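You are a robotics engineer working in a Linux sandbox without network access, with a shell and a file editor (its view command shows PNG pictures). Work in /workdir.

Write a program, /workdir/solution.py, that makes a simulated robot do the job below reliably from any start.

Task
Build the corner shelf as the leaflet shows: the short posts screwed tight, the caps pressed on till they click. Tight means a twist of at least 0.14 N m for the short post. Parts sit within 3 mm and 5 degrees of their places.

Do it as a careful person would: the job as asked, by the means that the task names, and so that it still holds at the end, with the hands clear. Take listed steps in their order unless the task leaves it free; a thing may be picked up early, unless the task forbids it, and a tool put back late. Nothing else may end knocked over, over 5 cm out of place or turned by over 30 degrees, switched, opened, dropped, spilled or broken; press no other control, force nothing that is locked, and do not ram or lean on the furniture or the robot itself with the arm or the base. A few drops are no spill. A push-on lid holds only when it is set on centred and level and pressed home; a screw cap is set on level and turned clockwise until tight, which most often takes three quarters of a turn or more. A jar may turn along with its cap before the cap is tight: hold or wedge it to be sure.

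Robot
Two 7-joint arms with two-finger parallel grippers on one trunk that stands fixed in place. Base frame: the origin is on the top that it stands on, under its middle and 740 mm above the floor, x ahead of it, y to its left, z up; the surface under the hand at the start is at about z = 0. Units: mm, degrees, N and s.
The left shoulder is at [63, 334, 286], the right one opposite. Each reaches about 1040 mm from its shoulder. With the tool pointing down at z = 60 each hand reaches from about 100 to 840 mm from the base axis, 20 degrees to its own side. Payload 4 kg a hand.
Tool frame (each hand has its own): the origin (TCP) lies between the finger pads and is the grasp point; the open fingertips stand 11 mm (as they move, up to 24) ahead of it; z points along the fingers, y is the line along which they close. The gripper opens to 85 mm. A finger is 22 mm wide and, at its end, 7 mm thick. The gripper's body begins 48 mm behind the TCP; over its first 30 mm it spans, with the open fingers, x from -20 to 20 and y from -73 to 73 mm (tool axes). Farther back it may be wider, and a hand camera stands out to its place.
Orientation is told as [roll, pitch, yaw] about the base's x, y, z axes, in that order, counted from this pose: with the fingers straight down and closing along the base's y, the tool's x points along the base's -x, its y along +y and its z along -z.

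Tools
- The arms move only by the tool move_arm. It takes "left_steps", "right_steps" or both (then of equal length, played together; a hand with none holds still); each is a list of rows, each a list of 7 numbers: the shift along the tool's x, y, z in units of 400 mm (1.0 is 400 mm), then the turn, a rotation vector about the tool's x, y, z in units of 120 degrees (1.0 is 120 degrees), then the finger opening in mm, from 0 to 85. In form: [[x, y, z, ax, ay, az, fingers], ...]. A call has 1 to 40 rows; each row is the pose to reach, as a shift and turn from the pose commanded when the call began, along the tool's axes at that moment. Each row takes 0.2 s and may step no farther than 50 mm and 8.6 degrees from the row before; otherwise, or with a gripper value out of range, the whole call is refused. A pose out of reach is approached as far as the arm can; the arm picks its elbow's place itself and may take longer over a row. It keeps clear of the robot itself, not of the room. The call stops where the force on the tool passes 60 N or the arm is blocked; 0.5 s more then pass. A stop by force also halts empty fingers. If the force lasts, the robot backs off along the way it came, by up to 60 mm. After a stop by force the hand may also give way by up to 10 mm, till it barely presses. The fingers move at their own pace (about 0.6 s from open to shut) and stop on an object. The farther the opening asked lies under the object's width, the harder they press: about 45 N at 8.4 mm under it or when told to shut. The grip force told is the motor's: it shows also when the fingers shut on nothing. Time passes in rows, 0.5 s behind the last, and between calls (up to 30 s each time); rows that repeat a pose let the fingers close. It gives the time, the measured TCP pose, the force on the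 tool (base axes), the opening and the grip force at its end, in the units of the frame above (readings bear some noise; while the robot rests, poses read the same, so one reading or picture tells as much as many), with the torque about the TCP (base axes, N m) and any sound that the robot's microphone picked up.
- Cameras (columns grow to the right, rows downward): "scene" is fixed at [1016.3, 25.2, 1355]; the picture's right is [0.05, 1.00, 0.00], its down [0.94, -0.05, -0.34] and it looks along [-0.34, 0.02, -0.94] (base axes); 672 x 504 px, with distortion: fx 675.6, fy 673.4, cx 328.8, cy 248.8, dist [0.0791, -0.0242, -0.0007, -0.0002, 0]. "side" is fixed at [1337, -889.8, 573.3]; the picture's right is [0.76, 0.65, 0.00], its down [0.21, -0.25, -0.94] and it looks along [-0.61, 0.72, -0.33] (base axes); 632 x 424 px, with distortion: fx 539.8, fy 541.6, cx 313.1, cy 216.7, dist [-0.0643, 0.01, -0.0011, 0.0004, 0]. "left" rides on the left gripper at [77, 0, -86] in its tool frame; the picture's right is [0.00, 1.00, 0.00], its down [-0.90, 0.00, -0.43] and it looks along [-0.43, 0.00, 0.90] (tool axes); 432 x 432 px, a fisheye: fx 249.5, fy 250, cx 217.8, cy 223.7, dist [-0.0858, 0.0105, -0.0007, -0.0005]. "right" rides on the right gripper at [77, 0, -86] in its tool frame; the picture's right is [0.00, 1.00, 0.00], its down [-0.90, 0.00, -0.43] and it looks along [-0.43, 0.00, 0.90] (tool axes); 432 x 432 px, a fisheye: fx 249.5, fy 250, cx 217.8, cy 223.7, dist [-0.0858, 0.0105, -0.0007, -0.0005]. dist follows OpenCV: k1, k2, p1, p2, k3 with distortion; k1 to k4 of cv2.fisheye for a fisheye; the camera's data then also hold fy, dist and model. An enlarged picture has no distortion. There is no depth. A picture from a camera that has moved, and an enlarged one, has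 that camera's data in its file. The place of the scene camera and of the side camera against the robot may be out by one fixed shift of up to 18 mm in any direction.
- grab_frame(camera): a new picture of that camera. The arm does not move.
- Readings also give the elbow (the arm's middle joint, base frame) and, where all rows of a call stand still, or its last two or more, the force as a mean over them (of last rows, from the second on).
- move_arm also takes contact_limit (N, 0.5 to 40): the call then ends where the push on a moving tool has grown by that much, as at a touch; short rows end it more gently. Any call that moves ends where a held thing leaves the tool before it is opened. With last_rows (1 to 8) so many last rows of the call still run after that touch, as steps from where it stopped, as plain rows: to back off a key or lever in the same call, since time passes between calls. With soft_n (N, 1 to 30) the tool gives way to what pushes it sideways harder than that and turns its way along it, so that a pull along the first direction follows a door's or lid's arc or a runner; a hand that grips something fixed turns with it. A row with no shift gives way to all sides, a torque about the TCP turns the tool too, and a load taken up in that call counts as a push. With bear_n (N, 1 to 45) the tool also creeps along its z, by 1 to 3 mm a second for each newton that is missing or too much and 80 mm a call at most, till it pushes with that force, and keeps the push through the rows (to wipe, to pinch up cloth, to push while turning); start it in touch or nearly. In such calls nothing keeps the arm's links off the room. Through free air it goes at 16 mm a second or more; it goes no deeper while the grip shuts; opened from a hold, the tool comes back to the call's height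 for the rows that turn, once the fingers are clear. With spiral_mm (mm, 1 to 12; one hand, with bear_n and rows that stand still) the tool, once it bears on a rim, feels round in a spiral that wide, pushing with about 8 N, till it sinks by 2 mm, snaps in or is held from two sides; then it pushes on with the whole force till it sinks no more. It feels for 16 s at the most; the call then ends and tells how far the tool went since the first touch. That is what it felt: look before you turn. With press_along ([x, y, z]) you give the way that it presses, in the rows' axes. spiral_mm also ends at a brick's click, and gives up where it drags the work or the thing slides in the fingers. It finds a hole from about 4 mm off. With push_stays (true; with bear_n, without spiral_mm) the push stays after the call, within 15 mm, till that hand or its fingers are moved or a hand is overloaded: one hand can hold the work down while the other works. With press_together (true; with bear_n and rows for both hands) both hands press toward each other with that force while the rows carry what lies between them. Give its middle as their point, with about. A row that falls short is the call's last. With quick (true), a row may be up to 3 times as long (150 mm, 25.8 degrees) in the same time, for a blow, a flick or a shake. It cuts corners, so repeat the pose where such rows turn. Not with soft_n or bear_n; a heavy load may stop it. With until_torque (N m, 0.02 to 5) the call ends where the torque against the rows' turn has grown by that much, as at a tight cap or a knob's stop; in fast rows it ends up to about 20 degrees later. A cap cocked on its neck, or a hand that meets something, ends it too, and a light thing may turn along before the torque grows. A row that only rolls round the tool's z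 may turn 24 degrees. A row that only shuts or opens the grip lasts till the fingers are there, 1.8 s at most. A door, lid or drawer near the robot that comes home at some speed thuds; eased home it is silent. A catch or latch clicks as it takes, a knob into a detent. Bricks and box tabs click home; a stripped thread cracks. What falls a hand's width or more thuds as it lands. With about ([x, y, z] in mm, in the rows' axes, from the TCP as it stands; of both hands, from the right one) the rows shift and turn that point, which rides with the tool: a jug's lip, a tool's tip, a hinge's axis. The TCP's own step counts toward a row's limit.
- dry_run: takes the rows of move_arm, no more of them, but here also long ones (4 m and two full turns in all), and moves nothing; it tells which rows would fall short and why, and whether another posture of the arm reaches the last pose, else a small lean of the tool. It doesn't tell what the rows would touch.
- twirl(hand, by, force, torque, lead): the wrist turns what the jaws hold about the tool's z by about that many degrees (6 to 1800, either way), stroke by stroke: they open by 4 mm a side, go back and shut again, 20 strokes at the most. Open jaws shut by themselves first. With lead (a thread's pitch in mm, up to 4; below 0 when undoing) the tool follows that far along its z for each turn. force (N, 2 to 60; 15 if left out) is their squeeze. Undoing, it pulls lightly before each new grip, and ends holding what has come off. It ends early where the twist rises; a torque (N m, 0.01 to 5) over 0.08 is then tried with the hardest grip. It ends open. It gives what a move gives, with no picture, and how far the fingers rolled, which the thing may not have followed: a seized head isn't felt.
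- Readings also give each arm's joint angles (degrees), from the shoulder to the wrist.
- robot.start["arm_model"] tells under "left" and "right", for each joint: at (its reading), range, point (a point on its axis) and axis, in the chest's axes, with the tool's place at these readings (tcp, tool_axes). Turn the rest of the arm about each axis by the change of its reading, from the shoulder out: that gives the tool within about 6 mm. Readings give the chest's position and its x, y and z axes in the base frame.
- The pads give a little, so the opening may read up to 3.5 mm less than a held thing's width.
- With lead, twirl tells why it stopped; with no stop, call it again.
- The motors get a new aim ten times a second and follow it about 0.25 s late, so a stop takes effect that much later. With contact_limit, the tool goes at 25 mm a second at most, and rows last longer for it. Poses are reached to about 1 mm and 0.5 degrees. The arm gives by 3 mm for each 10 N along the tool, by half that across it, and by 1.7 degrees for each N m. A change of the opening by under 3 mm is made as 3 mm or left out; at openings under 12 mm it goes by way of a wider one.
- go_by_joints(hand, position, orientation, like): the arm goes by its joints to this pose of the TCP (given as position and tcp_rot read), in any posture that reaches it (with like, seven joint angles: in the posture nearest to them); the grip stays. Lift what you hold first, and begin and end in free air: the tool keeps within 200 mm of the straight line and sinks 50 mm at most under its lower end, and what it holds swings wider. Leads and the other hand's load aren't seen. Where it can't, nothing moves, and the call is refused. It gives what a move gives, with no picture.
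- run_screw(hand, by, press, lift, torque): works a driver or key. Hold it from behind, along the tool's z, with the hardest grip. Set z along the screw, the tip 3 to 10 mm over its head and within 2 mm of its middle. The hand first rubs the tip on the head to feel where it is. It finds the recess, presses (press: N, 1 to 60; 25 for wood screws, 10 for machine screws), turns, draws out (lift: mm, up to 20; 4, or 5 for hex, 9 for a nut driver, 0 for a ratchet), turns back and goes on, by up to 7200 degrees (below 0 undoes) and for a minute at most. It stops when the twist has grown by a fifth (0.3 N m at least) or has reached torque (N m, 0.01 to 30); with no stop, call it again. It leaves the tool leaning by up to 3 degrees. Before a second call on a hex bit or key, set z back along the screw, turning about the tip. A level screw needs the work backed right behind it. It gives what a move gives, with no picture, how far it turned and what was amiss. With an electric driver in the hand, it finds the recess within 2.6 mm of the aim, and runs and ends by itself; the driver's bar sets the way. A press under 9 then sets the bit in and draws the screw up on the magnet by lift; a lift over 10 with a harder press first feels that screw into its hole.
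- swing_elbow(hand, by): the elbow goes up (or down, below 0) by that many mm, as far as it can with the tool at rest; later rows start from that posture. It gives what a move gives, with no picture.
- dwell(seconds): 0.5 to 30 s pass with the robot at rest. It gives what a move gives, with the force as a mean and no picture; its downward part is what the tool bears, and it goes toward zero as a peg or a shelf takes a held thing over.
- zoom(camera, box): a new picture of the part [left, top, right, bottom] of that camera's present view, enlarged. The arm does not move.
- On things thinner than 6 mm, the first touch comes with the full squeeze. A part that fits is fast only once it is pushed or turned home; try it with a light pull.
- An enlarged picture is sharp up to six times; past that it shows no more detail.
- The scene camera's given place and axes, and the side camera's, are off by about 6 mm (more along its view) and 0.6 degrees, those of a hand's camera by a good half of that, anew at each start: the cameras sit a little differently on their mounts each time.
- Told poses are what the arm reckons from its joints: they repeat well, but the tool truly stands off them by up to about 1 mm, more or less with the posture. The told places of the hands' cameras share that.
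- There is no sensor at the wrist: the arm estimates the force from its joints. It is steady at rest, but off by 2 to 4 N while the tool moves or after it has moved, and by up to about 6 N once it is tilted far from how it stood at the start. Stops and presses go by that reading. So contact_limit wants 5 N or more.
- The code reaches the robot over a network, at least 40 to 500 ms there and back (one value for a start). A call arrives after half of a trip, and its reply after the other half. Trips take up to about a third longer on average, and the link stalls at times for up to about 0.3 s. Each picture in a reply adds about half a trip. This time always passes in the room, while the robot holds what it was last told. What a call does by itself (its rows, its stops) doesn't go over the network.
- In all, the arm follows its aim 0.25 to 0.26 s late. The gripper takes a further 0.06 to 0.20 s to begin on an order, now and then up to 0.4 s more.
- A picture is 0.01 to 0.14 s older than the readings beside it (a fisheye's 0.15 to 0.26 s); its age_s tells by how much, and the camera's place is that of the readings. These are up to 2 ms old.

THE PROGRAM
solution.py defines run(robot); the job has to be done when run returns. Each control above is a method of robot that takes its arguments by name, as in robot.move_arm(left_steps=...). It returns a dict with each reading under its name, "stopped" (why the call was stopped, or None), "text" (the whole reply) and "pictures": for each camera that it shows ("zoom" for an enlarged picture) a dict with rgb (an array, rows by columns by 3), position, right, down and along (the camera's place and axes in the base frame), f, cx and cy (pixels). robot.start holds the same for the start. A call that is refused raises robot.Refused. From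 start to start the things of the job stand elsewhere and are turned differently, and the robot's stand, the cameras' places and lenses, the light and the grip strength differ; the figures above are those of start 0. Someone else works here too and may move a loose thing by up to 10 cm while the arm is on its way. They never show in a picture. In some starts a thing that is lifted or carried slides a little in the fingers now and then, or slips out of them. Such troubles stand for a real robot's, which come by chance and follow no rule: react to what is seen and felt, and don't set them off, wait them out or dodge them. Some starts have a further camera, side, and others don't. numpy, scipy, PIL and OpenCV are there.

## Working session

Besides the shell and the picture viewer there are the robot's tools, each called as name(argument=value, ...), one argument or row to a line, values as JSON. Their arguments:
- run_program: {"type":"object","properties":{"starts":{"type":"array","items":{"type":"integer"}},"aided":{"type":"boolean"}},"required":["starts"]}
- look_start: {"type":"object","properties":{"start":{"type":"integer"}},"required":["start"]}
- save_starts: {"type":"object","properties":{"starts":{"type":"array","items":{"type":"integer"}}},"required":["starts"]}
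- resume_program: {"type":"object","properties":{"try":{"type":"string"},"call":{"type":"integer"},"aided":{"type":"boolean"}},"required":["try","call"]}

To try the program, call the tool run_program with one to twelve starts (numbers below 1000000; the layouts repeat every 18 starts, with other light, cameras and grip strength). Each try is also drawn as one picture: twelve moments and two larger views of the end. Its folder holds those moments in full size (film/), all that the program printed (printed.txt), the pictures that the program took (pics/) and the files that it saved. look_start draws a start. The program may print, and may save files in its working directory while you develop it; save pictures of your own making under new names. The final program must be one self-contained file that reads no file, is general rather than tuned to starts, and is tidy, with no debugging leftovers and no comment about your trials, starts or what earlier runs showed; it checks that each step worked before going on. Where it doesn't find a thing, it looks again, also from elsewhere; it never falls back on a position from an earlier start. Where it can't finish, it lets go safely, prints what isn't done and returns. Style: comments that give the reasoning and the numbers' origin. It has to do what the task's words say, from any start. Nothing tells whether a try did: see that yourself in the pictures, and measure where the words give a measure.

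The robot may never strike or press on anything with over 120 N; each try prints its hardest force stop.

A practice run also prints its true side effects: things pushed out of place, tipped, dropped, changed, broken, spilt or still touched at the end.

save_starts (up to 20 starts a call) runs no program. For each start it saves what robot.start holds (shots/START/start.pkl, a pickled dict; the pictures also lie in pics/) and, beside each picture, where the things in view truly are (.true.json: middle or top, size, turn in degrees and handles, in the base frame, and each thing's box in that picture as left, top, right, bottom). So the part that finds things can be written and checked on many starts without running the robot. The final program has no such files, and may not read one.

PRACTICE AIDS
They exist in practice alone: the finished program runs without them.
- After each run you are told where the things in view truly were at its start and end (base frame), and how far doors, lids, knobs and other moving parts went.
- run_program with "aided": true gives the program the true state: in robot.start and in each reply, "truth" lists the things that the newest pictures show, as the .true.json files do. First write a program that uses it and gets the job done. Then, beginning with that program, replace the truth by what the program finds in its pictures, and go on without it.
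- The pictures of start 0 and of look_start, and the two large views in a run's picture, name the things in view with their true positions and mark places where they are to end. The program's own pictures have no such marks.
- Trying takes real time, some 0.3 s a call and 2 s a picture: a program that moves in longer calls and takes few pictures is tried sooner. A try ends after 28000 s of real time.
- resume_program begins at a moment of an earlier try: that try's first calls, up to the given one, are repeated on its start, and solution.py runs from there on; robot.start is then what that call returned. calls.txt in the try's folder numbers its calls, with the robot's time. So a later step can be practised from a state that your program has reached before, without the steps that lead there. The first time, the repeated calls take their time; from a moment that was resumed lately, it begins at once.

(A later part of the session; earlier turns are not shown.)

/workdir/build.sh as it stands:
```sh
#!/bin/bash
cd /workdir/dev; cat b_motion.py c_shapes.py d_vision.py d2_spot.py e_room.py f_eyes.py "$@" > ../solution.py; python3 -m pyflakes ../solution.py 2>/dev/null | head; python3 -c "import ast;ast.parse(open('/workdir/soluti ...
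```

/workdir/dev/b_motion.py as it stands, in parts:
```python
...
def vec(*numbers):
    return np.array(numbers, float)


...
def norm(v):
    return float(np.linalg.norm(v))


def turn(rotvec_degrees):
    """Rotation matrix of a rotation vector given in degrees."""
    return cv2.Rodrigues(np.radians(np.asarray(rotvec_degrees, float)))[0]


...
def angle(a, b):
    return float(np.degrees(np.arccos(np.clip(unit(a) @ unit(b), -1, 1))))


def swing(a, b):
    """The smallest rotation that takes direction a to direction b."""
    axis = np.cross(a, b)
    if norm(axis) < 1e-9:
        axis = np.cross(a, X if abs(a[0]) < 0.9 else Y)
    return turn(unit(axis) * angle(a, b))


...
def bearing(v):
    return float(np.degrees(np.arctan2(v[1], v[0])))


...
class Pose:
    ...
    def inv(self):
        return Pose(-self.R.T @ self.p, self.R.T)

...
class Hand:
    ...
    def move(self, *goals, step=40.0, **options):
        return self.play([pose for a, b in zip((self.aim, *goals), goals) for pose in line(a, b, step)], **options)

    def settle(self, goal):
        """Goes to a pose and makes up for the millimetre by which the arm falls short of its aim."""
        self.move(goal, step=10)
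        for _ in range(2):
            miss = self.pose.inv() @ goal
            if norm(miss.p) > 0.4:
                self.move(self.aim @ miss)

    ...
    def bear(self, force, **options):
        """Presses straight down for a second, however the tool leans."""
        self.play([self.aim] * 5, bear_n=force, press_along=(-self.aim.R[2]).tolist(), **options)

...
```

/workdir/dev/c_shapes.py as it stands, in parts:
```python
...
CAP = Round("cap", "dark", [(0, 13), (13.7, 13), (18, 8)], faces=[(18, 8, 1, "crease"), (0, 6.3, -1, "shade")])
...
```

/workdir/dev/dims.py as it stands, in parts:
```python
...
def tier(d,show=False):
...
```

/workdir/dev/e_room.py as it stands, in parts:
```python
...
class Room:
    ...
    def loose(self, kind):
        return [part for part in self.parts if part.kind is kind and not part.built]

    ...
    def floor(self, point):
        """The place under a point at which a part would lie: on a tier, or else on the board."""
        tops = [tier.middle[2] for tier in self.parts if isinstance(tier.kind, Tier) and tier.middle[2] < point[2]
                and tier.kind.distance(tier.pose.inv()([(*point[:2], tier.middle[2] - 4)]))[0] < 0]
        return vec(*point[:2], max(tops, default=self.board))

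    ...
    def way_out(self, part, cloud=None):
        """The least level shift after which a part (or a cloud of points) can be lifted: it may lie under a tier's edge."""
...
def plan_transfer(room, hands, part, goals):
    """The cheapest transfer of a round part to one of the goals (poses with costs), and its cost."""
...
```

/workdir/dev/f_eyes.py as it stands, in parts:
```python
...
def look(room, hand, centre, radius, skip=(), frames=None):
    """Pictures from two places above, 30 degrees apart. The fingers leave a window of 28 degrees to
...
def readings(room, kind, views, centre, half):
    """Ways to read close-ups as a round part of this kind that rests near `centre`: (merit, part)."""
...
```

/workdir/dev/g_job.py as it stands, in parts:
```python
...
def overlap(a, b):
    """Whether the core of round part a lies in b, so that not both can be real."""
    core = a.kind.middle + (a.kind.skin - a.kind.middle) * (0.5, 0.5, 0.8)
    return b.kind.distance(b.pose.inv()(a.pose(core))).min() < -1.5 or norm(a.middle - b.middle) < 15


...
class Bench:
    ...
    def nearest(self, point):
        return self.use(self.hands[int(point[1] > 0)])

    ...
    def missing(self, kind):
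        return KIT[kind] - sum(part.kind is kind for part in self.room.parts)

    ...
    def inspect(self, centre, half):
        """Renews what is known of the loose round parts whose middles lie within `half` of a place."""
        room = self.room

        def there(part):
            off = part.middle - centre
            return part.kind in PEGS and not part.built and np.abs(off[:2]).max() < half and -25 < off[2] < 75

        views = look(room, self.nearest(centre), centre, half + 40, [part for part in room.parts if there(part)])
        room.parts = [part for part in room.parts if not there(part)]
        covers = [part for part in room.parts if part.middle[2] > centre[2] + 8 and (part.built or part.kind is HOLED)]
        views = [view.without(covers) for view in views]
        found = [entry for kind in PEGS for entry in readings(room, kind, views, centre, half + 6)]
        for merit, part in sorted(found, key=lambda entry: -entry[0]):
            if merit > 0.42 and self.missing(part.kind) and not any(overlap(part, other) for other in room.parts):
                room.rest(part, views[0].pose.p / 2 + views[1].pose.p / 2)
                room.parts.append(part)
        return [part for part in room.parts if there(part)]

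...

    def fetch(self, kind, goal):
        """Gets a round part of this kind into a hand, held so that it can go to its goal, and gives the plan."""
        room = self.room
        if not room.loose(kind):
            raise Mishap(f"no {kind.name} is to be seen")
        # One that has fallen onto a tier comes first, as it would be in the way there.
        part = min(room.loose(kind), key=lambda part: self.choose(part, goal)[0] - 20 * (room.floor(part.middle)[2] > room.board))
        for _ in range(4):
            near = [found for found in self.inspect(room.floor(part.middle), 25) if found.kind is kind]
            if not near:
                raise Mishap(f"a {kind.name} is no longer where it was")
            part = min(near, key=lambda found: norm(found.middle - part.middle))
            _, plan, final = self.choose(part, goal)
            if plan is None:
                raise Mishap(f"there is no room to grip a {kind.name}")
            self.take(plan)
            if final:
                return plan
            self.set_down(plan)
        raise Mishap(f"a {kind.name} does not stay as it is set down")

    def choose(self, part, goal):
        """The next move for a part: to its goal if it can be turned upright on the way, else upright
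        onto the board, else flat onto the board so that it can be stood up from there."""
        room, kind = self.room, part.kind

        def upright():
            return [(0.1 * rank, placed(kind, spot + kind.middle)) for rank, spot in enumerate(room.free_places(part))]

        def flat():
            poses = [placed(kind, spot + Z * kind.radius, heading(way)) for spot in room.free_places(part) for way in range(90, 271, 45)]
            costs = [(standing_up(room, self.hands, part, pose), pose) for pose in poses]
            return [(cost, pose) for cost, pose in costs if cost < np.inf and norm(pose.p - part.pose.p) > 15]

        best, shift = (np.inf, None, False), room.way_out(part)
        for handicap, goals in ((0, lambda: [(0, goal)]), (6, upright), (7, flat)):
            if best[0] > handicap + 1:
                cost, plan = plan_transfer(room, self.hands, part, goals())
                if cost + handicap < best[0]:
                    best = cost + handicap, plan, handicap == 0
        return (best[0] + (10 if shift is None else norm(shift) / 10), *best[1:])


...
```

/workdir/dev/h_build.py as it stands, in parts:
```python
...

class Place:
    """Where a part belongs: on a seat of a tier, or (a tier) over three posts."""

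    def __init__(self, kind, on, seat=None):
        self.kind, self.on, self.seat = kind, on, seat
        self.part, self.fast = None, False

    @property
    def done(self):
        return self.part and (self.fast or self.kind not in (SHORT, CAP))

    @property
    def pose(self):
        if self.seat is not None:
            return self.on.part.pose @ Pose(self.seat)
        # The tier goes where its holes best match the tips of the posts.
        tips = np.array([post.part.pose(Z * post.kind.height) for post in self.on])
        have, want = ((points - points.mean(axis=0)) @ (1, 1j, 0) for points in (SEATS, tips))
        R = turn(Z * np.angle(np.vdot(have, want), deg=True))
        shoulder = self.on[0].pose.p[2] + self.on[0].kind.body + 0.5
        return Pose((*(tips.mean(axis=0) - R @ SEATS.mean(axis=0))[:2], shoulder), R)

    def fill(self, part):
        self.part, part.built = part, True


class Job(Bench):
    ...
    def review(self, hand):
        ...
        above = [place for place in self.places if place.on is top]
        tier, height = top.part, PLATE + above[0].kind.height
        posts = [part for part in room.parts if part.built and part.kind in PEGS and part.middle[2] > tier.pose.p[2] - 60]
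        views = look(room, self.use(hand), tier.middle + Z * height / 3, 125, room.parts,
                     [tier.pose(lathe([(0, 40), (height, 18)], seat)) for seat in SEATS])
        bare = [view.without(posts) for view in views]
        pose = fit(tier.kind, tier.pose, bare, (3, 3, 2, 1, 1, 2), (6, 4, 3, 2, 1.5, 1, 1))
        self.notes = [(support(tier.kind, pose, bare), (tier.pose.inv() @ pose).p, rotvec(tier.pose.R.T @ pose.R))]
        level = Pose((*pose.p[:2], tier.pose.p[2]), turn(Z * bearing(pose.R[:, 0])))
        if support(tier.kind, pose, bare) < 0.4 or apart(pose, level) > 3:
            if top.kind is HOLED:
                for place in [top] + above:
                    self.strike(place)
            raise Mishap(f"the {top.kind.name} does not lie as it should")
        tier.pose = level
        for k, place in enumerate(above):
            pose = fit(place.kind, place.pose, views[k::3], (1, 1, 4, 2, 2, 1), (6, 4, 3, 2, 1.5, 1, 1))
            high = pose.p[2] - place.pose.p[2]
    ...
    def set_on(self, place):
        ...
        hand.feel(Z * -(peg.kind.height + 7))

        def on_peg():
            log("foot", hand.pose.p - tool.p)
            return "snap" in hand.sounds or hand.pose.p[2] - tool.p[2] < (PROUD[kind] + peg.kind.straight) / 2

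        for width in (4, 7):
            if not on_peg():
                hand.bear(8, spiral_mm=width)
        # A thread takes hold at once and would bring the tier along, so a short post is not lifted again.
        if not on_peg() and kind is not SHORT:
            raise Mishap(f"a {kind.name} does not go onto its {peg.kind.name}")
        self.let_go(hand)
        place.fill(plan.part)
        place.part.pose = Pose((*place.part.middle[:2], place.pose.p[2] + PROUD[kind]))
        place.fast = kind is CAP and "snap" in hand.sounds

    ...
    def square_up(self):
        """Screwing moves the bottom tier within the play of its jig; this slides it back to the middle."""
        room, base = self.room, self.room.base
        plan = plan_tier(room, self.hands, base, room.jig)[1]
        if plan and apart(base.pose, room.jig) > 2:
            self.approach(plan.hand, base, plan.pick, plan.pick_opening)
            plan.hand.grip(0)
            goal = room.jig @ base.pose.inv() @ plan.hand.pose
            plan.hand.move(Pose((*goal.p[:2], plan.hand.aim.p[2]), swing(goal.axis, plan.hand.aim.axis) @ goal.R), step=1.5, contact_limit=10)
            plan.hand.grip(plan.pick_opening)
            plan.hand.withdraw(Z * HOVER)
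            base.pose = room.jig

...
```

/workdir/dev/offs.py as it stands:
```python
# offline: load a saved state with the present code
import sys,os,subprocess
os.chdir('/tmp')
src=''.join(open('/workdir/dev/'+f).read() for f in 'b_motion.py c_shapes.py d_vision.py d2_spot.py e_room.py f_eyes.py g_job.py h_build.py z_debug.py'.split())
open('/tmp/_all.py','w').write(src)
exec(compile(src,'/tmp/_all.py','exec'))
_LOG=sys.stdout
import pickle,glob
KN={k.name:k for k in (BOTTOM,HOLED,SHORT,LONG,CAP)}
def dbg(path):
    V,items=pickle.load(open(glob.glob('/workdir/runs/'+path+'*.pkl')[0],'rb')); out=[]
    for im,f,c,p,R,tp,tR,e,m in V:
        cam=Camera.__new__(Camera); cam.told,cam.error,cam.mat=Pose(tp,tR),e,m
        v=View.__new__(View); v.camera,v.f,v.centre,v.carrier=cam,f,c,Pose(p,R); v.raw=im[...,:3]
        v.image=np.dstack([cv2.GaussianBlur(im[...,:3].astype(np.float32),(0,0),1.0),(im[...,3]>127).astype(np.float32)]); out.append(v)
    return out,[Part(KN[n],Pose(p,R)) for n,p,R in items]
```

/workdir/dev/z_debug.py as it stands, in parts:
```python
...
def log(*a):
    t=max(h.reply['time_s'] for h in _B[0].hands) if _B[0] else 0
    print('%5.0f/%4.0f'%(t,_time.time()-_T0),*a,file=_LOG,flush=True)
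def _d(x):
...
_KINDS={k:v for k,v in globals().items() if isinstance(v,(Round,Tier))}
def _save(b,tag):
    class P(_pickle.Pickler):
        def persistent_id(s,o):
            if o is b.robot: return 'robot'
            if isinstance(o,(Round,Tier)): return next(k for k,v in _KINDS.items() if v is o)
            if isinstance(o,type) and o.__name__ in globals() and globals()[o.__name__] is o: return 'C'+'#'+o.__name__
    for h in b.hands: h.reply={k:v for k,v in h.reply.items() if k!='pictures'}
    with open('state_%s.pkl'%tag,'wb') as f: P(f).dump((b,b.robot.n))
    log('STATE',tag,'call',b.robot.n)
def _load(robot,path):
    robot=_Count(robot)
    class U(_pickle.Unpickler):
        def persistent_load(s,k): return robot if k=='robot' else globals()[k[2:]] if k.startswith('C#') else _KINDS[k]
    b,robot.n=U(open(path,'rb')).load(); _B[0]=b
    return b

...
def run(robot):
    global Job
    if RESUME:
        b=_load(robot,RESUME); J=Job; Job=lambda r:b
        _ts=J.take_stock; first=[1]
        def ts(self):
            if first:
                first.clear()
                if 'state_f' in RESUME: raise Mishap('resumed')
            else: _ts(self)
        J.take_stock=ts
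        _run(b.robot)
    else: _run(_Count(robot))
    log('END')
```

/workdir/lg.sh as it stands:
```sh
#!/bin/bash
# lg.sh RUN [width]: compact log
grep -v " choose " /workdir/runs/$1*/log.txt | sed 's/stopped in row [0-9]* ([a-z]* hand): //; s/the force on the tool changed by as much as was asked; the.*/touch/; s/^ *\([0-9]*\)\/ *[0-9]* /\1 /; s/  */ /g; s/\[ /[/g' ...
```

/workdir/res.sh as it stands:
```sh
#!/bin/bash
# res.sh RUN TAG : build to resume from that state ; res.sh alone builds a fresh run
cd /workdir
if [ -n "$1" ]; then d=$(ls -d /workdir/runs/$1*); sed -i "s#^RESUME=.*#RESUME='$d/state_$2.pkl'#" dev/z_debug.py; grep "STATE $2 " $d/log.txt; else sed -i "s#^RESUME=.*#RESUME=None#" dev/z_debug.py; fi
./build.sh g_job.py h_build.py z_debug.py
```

View /tmp/m.png

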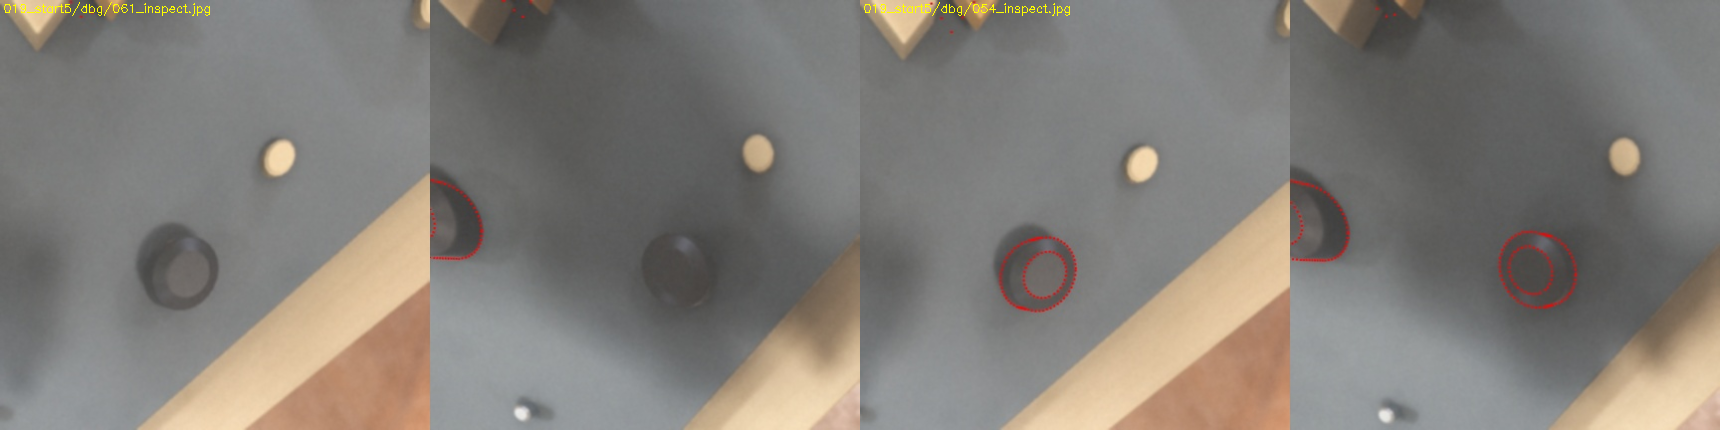

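```bash
cd /workdir/dev; python3 - <<'EOF'
s=open('g_job.py').read()
s=s.replace('''        views = look(room, self.nearest(centre), centre, half + 40, [part for part in room.parts if there(part)])
        room.parts = [part for part in room.parts if not there(part)]
''','''        before = [part for part in room.parts if there(part)]
        views = look(room, self.nearest(centre), centre, half + 40, before)
        room.parts = [part for part in room.parts if part not in before]
''')
s=s.replace('''            if merit > 0.42 and self.missing(part.kind) and not any(overlap(part, other) for other in room.parts):
''','''            # In the arm's own shadow edges are faint: less will do for a part that lies as it was last seen.
            known = any(old.kind is part.kind and norm(old.middle - part.middle) < 5 and angle(old.pose.axis, part.pose.axis) < 10 for old in before)
            if merit > 0.42 - 0.14 * known and self.missing(part.kind) and not any(overlap(part, other) for other in room.parts):
''')
s=s.replace('''        # One that has fallen onto a tier comes first, as it would be in the way there.
        part = min(room.loose(kind), key=lambda part: self.choose(part, goal)[0] - 20 * (room.floor(part.middle)[2] > room.board))
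''','''        part = min(room.loose(kind), key=self.awkwardness)
''')
s=s.replace('''        best, shift = (np.inf, None, False), room.way_out(part)
''','''        best = np.inf, None, False
''')
s=s.replace('''        return (best[0] + (10 if shift is None else norm(shift) / 10), *best[1:])
''','''        return best[1:]
''')
s=s.replace('''            _, plan, final = self.choose(part, goal)''','''            plan, final = self.choose(part, goal)''')
s=s.replace('''    def fetch(self, kind, goal):''','''    def awkwardness(self, part):
        """The handiest part is taken first, which may free the others; but before all one that has fallen onto a tier."""
        room = self.room
        shift, cost = room.way_out(part), plan_transfer(room, self.hands, part, [(0, part.pose)])[0]
        return cost + (10 if shift is None else norm(shift) / 10) + part.tilt / 30 - 20 * (room.floor(part.middle)[2] > room.board)

    def fetch(self, kind, goal):''')
open('g_job.py','w').write(s)
EOF
cd ..; ./res.sh 019_start5 c518; cat > /tmp/t1.py <<'EOF'
exec(open('/workdir/dev/offs.py').read())
b=_load(None,'/workdir/runs/019_start5/state_c578.pkl')
import time
for p in b.room.loose(CAP):
    t=time.time(); print(_d(p), b.awkwardness(p), time.time()-t)
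views,parts=dbg('019*5/dbg/061')
for m,p in sorted(readings(b.room,CAP,views,vec(564.7,-96.6,14.8),31),key=lambda e:-e[0])[:4]: print(m,_d(p))
EOF
python3 /tmp/t1.py
```

```text
 1392/1666 STATE c518 call 518
C[ 487.7 -147.1   23.9] t0 b-30 0.1419172497327622 0.5440938472747803
C[581.7 100.4  24.3] t0 b16 0.11652192444989076 0.4007556438446045
C[564.7 -96.6  24.3] t1 b-124 0.1489878628206812 0.4041299819946289
0.3798437784182174 C[564.9 -95.6  24.2] t1 b11
0.37821011618454864 C[564.9 -95.6  24.1] t1 b11
0.3776343935455596 C[564.9 -95.6  24.2] t1 b11
0.3774078421486722 C[564.9 -95.6  24.2] t1 b11
```

resume_program(
  try="019_start5",
  call=518,
  aided=true,
)

```text
start 5: the program crashed; ended at 1394 s after 0 calls; force stops 0; side effects: none; picture: runs/020_start5/film.png
truly, at the start (base frame, mm): holed tier middle [400.0, -240.0, 53.0], turned 90.0 degrees; holed tier middle [400.0, 270.0, 53.0], turned 90.0 degrees; long post middle [550.0, 220.0, 72.0], turned 90.0 degrees; long post middle [550.0, 285.0, 72.0], turned 90.0 degrees; long post middle [550.0, 350.0, 72.0], turned 90.0 degrees; short post middle [631.0, -236.0, 12.0], turned -87.0 degrees; post cap middle [582.0, 101.0, 24.0], turned 149.0 degrees; short post middle [532.0, -206.0, 27.0], turned -31.0 degrees; post cap middle [562.0, -96.0, 24.0], turned -23.0 degrees; short post middle [633.0, -44.0, 12.0], turned 105.0 degrees; post cap middle [488.0, -146.0, 24.0], turned -67.0 degrees; studded bottom tier middle [400.0, 15.0, 32.0], turned 90.0 degrees; corner shelf kit board middle [445.0, 15.0, 20.0], turned 90.0 degrees; corner shelf leaflet middle [160.0, 15.0, 133.0], turned 90.0 degrees
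truly, at the end (base frame, mm): holed tier middle [401.0, 16.0, 219.0], turned 91.0 degrees; holed tier middle [401.0, 16.0, 115.0], turned 92.0 degrees; long post middle [340.0, 70.0, 168.0], turned 74.0 degrees; long post middle [459.0, -41.0, 168.0], turned 56.0 degrees; long post middle [344.0, -45.0, 168.0], turned 48.0 degrees; short post middle [340.0, 70.0, 80.0], turned -48.0 degrees; post cap middle [582.0, 101.0, 24.0], turned 149.0 degrees; short post middle [459.0, -41.0, 80.0], turned -103.0 degrees; post cap middle [562.0, -96.0, 24.0], turned -23.0 degrees; short post middle [344.0, -45.0, 80.0], turned 48.0 degrees; post cap middle [488.0, -146.0, 24.0], turned -67.0 degrees; corner shelf leaflet middle [160.0, 15.0, 133.0], turned 90.0 degrees; studded bottom tier middle [401.0, 16.0, 32.0], turned 92.0 degrees; seat cover middle [239.0, 619.0, 58.0], its own corners [[368.0, 736.0, 59.0], [120.0, 741.0, 59.0], [113.0, 508.0, 59.0], [361.0, 504.0, 59.0]], 100% lying open; corner shelf kit board middle [445.0, 15.0, 20.0], turned 90.0 degrees; stool seat board middle [240.0, 620.0, 49.0], turned 180.0 degrees
truly, parts that move: island right top drawer slides from 0 (shut) to 351 (open) mm: 0 at the start, 0 to 0 on the way, 0 at the end
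Traceback (most recent call last):
  File "solution.py", line 1862, in run
    _run(b.robot)
    ~~~~^^^^^^^^^
  File "solution.py", line 1732, in run
    job.free_hands()
    ~~~~~~~~~~~~~~^^
  File "solution.py", line 1848, in _fh2
    if self.room: _save(self,'f%d'%self.robot.n)
                  ~~~~~^^^^^^^^^^^^^^^^^^^^^^^^^
  File "solution.py", line 1832, in _save
    with open('state_%s.pkl'%tag,'wb') as f: P(f).dump((b,b.robot.n))
                                             ~~~~~~~~~^^^^^^^^^^^^^^^
_pickle.PicklingError: Can't pickle <class '<run_path>.Job'>: import of module '<run_path>' failed
```

```bash
cd /workdir/dev; python3 - <<'EOF'
s=open('z_debug.py').read()
s=s.replace("def _save(b,tag):","_CLS={k:v for k,v in globals().items() if isinstance(v,type)}\ndef _save(b,tag):")
s=s.replace("o.__name__ in globals() and globals()[o.__name__] is o","_CLS.get(o.__name__) is o")
s=s.replace("globals()[k[2:]]","_CLS[k[2:]]")
s=s.replace("first=[1]","first=[1]; _T=None")
open('z_debug.py','w').write(s)
EOF
cd ..; ./res.sh 019_start5 c518; cat runs/020_start5/log.txt | head
```

```text
 1392/1666 STATE c518 call 518
 1392/1680 TROUBLE PicklingError("Can't pickle <class '<run_path>.Job'>: import of module '<run_path>' failed") Traceback (most recent call last):
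  File "solution.py", line 1726, in run
    job.work_on(job.to_do[0])
    ~~~~~~~~~~~^^^^^^^^^^^^^^
  File "solution.py", line 1844, in _wo2
    _save(self,'c%d'%self.robot.n); log('=== WORK',self.places.index(place),place.kind.name); _wo(self,place)
    ~~~~~^^^^^^^^^^^^^^^^^^^^^^^^^
  File "solution.py", line 1832, in _save
    with open('state_%s.pkl'%tag,'wb') as f: P(f).dump((b,b.robot.n))
                                             ~~~~~~~~~^^^^^^^^^^^^^^^
```

resume_program(
  try="019_start5",
  call=518,
  aided=true,
)

```text
start 5: the program ran to its end; ended at 1724 s after 163 calls; force stops 0; side effects: none; picture: runs/021_start5/film.png
truly, at the start (base frame, mm): holed tier middle [400.0, -240.0, 53.0], turned 90.0 degrees; holed tier middle [400.0, 270.0, 53.0], turned 90.0 degrees; long post middle [550.0, 220.0, 72.0], turned 90.0 degrees; long post middle [550.0, 285.0, 72.0], turned 90.0 degrees; long post middle [550.0, 350.0, 72.0], turned 90.0 degrees; short post middle [631.0, -236.0, 12.0], turned -87.0 degrees; post cap middle [582.0, 101.0, 24.0], turned 149.0 degrees; short post middle [532.0, -206.0, 27.0], turned -31.0 degrees; post cap middle [562.0, -96.0, 24.0], turned -23.0 degrees; short post middle [633.0, -44.0, 12.0], turned 105.0 degrees; post cap middle [488.0, -146.0, 24.0], turned -67.0 degrees; studded bottom tier middle [400.0, 15.0, 32.0], turned 90.0 degrees; corner shelf kit board middle [445.0, 15.0, 20.0], turned 90.0 degrees; corner shelf leaflet middle [160.0, 15.0, 133.0], turned 90.0 degrees
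truly, at the end (base frame, mm): holed tier middle [401.0, 16.0, 219.0], turned 92.0 degrees; holed tier middle [401.0, 16.0, 115.0], turned 92.0 degrees; long post middle [340.0, 71.0, 168.0], turned 74.0 degrees; long post middle [459.0, -41.0, 168.0], turned 56.0 degrees; long post middle [344.0, -45.0, 168.0], turned 48.0 degrees; short post middle [340.0, 70.0, 80.0], turned -48.0 degrees; post cap middle [344.0, -45.0, 225.0], turned 105.0 degrees; short post middle [459.0, -41.0, 80.0], turned -103.0 degrees; post cap middle [459.0, -41.0, 225.0], turned -19.0 degrees; short post middle [344.0, -45.0, 80.0], turned 48.0 degrees; post cap middle [340.0, 71.0, 225.0], turned -155.0 degrees; seat cover middle [239.0, 619.0, 58.0], its own corners [[368.0, 736.0, 59.0], [120.0, 741.0, 59.0], [113.0, 508.0, 59.0], [361.0, 504.0, 59.0]], 100% lying open; stool seat board middle [240.0, 620.0, 49.0], turned 180.0 degrees
```

```bash
cd /workdir; ./lg.sh 021_start5 260 | grep -vE "STATE|play .* \{\}"
```

```text
1392 === WORK 9 cap
1410 inspect [[581.7 100.4 14.8], 25] => [C[581.7 100.4 24.3] t0 b139] #1 (14s)
1446 jump [P[580.6 90.5 400. ] lean0 cam-91] => None [20.8 42. -14.8 28.4 10.6 110.2 62.7] (2s)
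1457 approach [left, C[581.4 100.7 24.3] t0 b6, P[581.7 101.7 48.5] lean15 cam-91, 40] => None C[581.4 100.7 24.3] t0 b6 TRUE-p [0.6 0.3 -0.3] t0 y149.0 #2 (33s)
1461 take [left P[581.6 102.4 48.3] lean15 cam-91 -> P[344.2 -43.3 251.6] lean15 cam-134 open 40/31] => None (25.9, array([26.2, 52.3, -9.2, 68.3, 21.7, 68.8, 49.3])) (39s)
1468 look_in_hand [left] => None steady 0.89 wide 0.90 | prior t0 TRUE-p [-0.2 -0.3 -0.2] t1 y107.0 | steady [-0.1 -0. -0. ] | wide [-0.7 -0.7 0.7] t0 #3 (3s)
1468 peg [0.2 -0.9 -0. ] 0.78374184798585 TRUE-l [0.4 0.1 -47.8] t0 y48.0
1476 plate -0.2886332172133166
1485 foot [0.2 -0.7 1.4]
1485 foot [0.2 -0.7 1.4]
1485 foot [0.2 -0.7 1.4]
1488 set_on [cap] => None (123s)
1500 play left {'bear_n': 12} 5 goal [343.4 -46.4 258.7] at [343.6 -46.9 258.4] F [-0.3 0.8 12.1] w 0.0 T [-1.5 0.2 -1. ] stop: | 
1502 play left {'bear_n': 20} 5 goal [343.4 -46.4 258.7] at [343.6 -47.1 258.3] F [-0.7 1. 20.1] w 0.0 T [-1.1 0.1 -1.3] stop: | 
1502 SOUND move_arm [('heard', 'snap')]
1504 play left {'bear_n': 28} 5 goal [343.4 -46.4 258.7] at [343.8 -48.3 257.2] F [-1. 2.2 26.5] w 0.0 T [-0.9 1.1 -1.5] stop: | heard: snap
1504 press snap [0.1 -2.5 -3.3]
1518 review [left] => None [[0.76, [0.3 -1.6 -1.3], [0.1 0. 0.6]], [0.81, [-0.1 0.3 0.2], 0.21], [0.07, [-0. -0.1 0.3], 0.13], [0.06, [-0.2 0.1 2.1], 0.21]] #4 (14s)
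1518 === WORK 10 cap
1536 inspect [[562. -97.3 14.8], 25] => [C[562.3 -96.7 24.1] t0 b-165] #5 (18s)
1559 approach [right, C[562. -96.2 24.1] t0 b105, P[562.3 -96.7 43.1] lean0 cam-91, 40] => None C[562. -96.2 24.1] t0 b105 TRUE-p [-0. 0.2 -0.1] t0 y-23.0 #6 (20s)
1562 take [right P[564. -95.7 43.2] lean1 cam-92 -> P[458.3 -41.8 246.4] lean0 cam-88 open 40/40] => None (25.6, array([52.2, 54.7, 53.5, 82.4, -46.2, 66. , -82.8])) (26s)
1568 look_in_hand [right] => None steady 0.86 wide 0.91 | prior t1 TRUE-p [0. -0.2 -0.2] t1 y-19.0 | steady [-0.1 0. 0. ] | wide [-0.2 -1.1 1.5] t1 #7 (3s)
1568 peg [0.5 0.4 0. ] 0.4338719664740704 TRUE-l [0.2 0.5 -47.8] t0 y56.0
1576 plate -0.7356046844563195
1585 foot [0.5 0.2 1.6]
1585 foot [0.5 0.2 1.6]
1585 foot [0.5 0.2 1.6]
1588 set_on [cap] => None (85s)
1600 play right {'bear_n': 12} 5 goal [459.9 -41.1 258.4] at [460.2 -41.3 257.9] F [-2.3 1.4 11.7] w 0.0 T [-3.1 -2.6 -1.4] stop: | 
1600 SOUND move_arm [('heard', 'snap')]
1602 play right {'bear_n': 20} 5 goal [459.9 -41.1 258.4] at [460.9 -40.8 257.1] F [-3.7 1.5 21.1] w 0.0 T [-3.7 -1.8 -1.9] stop: | heard: snap
1602 press snap [1.7 0.6 -3.4]
1616 review [right] => None [[0.81, [1.7 -0.4 -1.1], [0.1 -0. 0.3]], [0.67, [-0.5 0.1 -0.1], 0.28], [0.81, [-0.2 -0.1 -0.4], 0.65], [0.06, [0.1 0.4 -0.1], 0.25]] #8 (17s)
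1616 === WORK 11 cap
1629 inspect [[487.7 -147.1 14.8], 25] => [C[488.1 -146.6 23.9] t0 b-30] #9 (13s)
1648 approach [right, C[488. -146.8 23.9] t0 b90, P[488.1 -146.6 43. ] lean0 cam-90, 40] => None C[488. -146.8 23.9] t0 b90 TRUE-p [0. 0.8 0.1] t0 y-67.0 #10 (18s)
1652 take [right P[488.2 -147.6 43.6] lean0 cam-90 -> P[340.7 69.2 246.4] lean0 cam-178 open 40/40] => None (25.6, array([45.6, 40.3, 35. , 101. , -29.6, 48.6, -86.9])) (24s)
1665 look_in_hand [right] => None steady 0.79 wide 0.87 | prior t0 TRUE-p [0.1 0.8 0.8] t0 y-155.0 | steady [0.1 0.1 0.1] | wide [-0.1 0.3 0.8] t0 #11 (3s)
1665 peg [-0.6 1.1 -0. ] 0.6485549115227718 TRUE-l [-0.1 -0.3 -47.8] t0 y75.0
1674 plate -0.7847009137395276
1682 foot [0.7 -0.2 1.4]
1682 foot [0.7 -0.2 1.4]
1682 foot [0.7 -0.2 1.4]
1685 set_on [cap] => None (90s)
1696 play right {'bear_n': 12} 5 goal [340.1 70.4 258.1] at [340.5 71. 257.7] F [-2.4 0.3 13.3] w 0.0 T [-2.1 -2. -0.4] stop: | 
1698 play right {'bear_n': 20} 5 goal [340.1 70.4 258.1] at [340.9 71.9 257.5] F [-3.2 -0.7 19.2] w 0.0 T [-2.6 -3.4 -0.5] stop: | 
1698 SOUND move_arm [('heard', 'snap')]
1700 play right {'bear_n': 28} 5 goal [340.1 70.4 258.1] at [341.2 73. 256.7] F [-2.4 -1.4 27.3] w 0.0 T [-2. -0.2 -0.9] stop: | heard: snap
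1700 press snap [0.3 2.9 -3.8]
1716 review [right] => None [[0.86, [-0.5 0.9 -1.4], [0.2 -0.1 -0.2]], [0.68, [-0.4 -0.4 -0.5], 0.23], [0.81, [-0. -0.5 -0.5], 0.69], [0.70, [0.1 0.4 -0. ], 0.24]] #12 (18s)
1724 END
```

```bash
cd /workdir/dev; python3 - <<'EOF'
s=open('h_build.py').read()
s=s.replace('''            goal = room.jig @ base.pose.inv() @ plan.hand.pose
            plan.hand.move(Pose((*goal.p[:2], plan.hand.aim.p[2]), swing(goal.axis, plan.hand.aim.axis) @ goal.R), step=1.5, contact_limit=10)
''','''            plan.hand.settle(levelled(room.jig, 0) @ levelled(base.pose, 0).inv() @ plan.hand.pose)
''')
s=s.replace('''        level = Pose((*pose.p[:2], tier.pose.p[2]), turn(Z * bearing(pose.R[:, 0])))
''','''        level = levelled(pose, tier.pose.p[2])
''')
s=s.replace('''class Place:''','''def levelled(pose, height):
    return Pose((*pose.p[:2], height), turn(Z * bearing(pose.R[:, 0])))


class Place:''')
s=s.replace('''        def on_peg():
            log("foot", hand.pose.p - tool.p)
''','''        log("foot", hand.pose.p - tool.p)

        def on_peg():
''')
s=s.replace('''                hand.bear(8, spiral_mm=width)
''','''                hand.bear(8, spiral_mm=width)
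                log("foot", hand.pose.p - tool.p)
''')
open('h_build.py','w').write(s)
EOF
cd ..; ./res.sh; du -sh runs; df -h . | tail -1
```

```text
1.9G	runs
/dev/vda        252G  3.3G   78G   5% /
```

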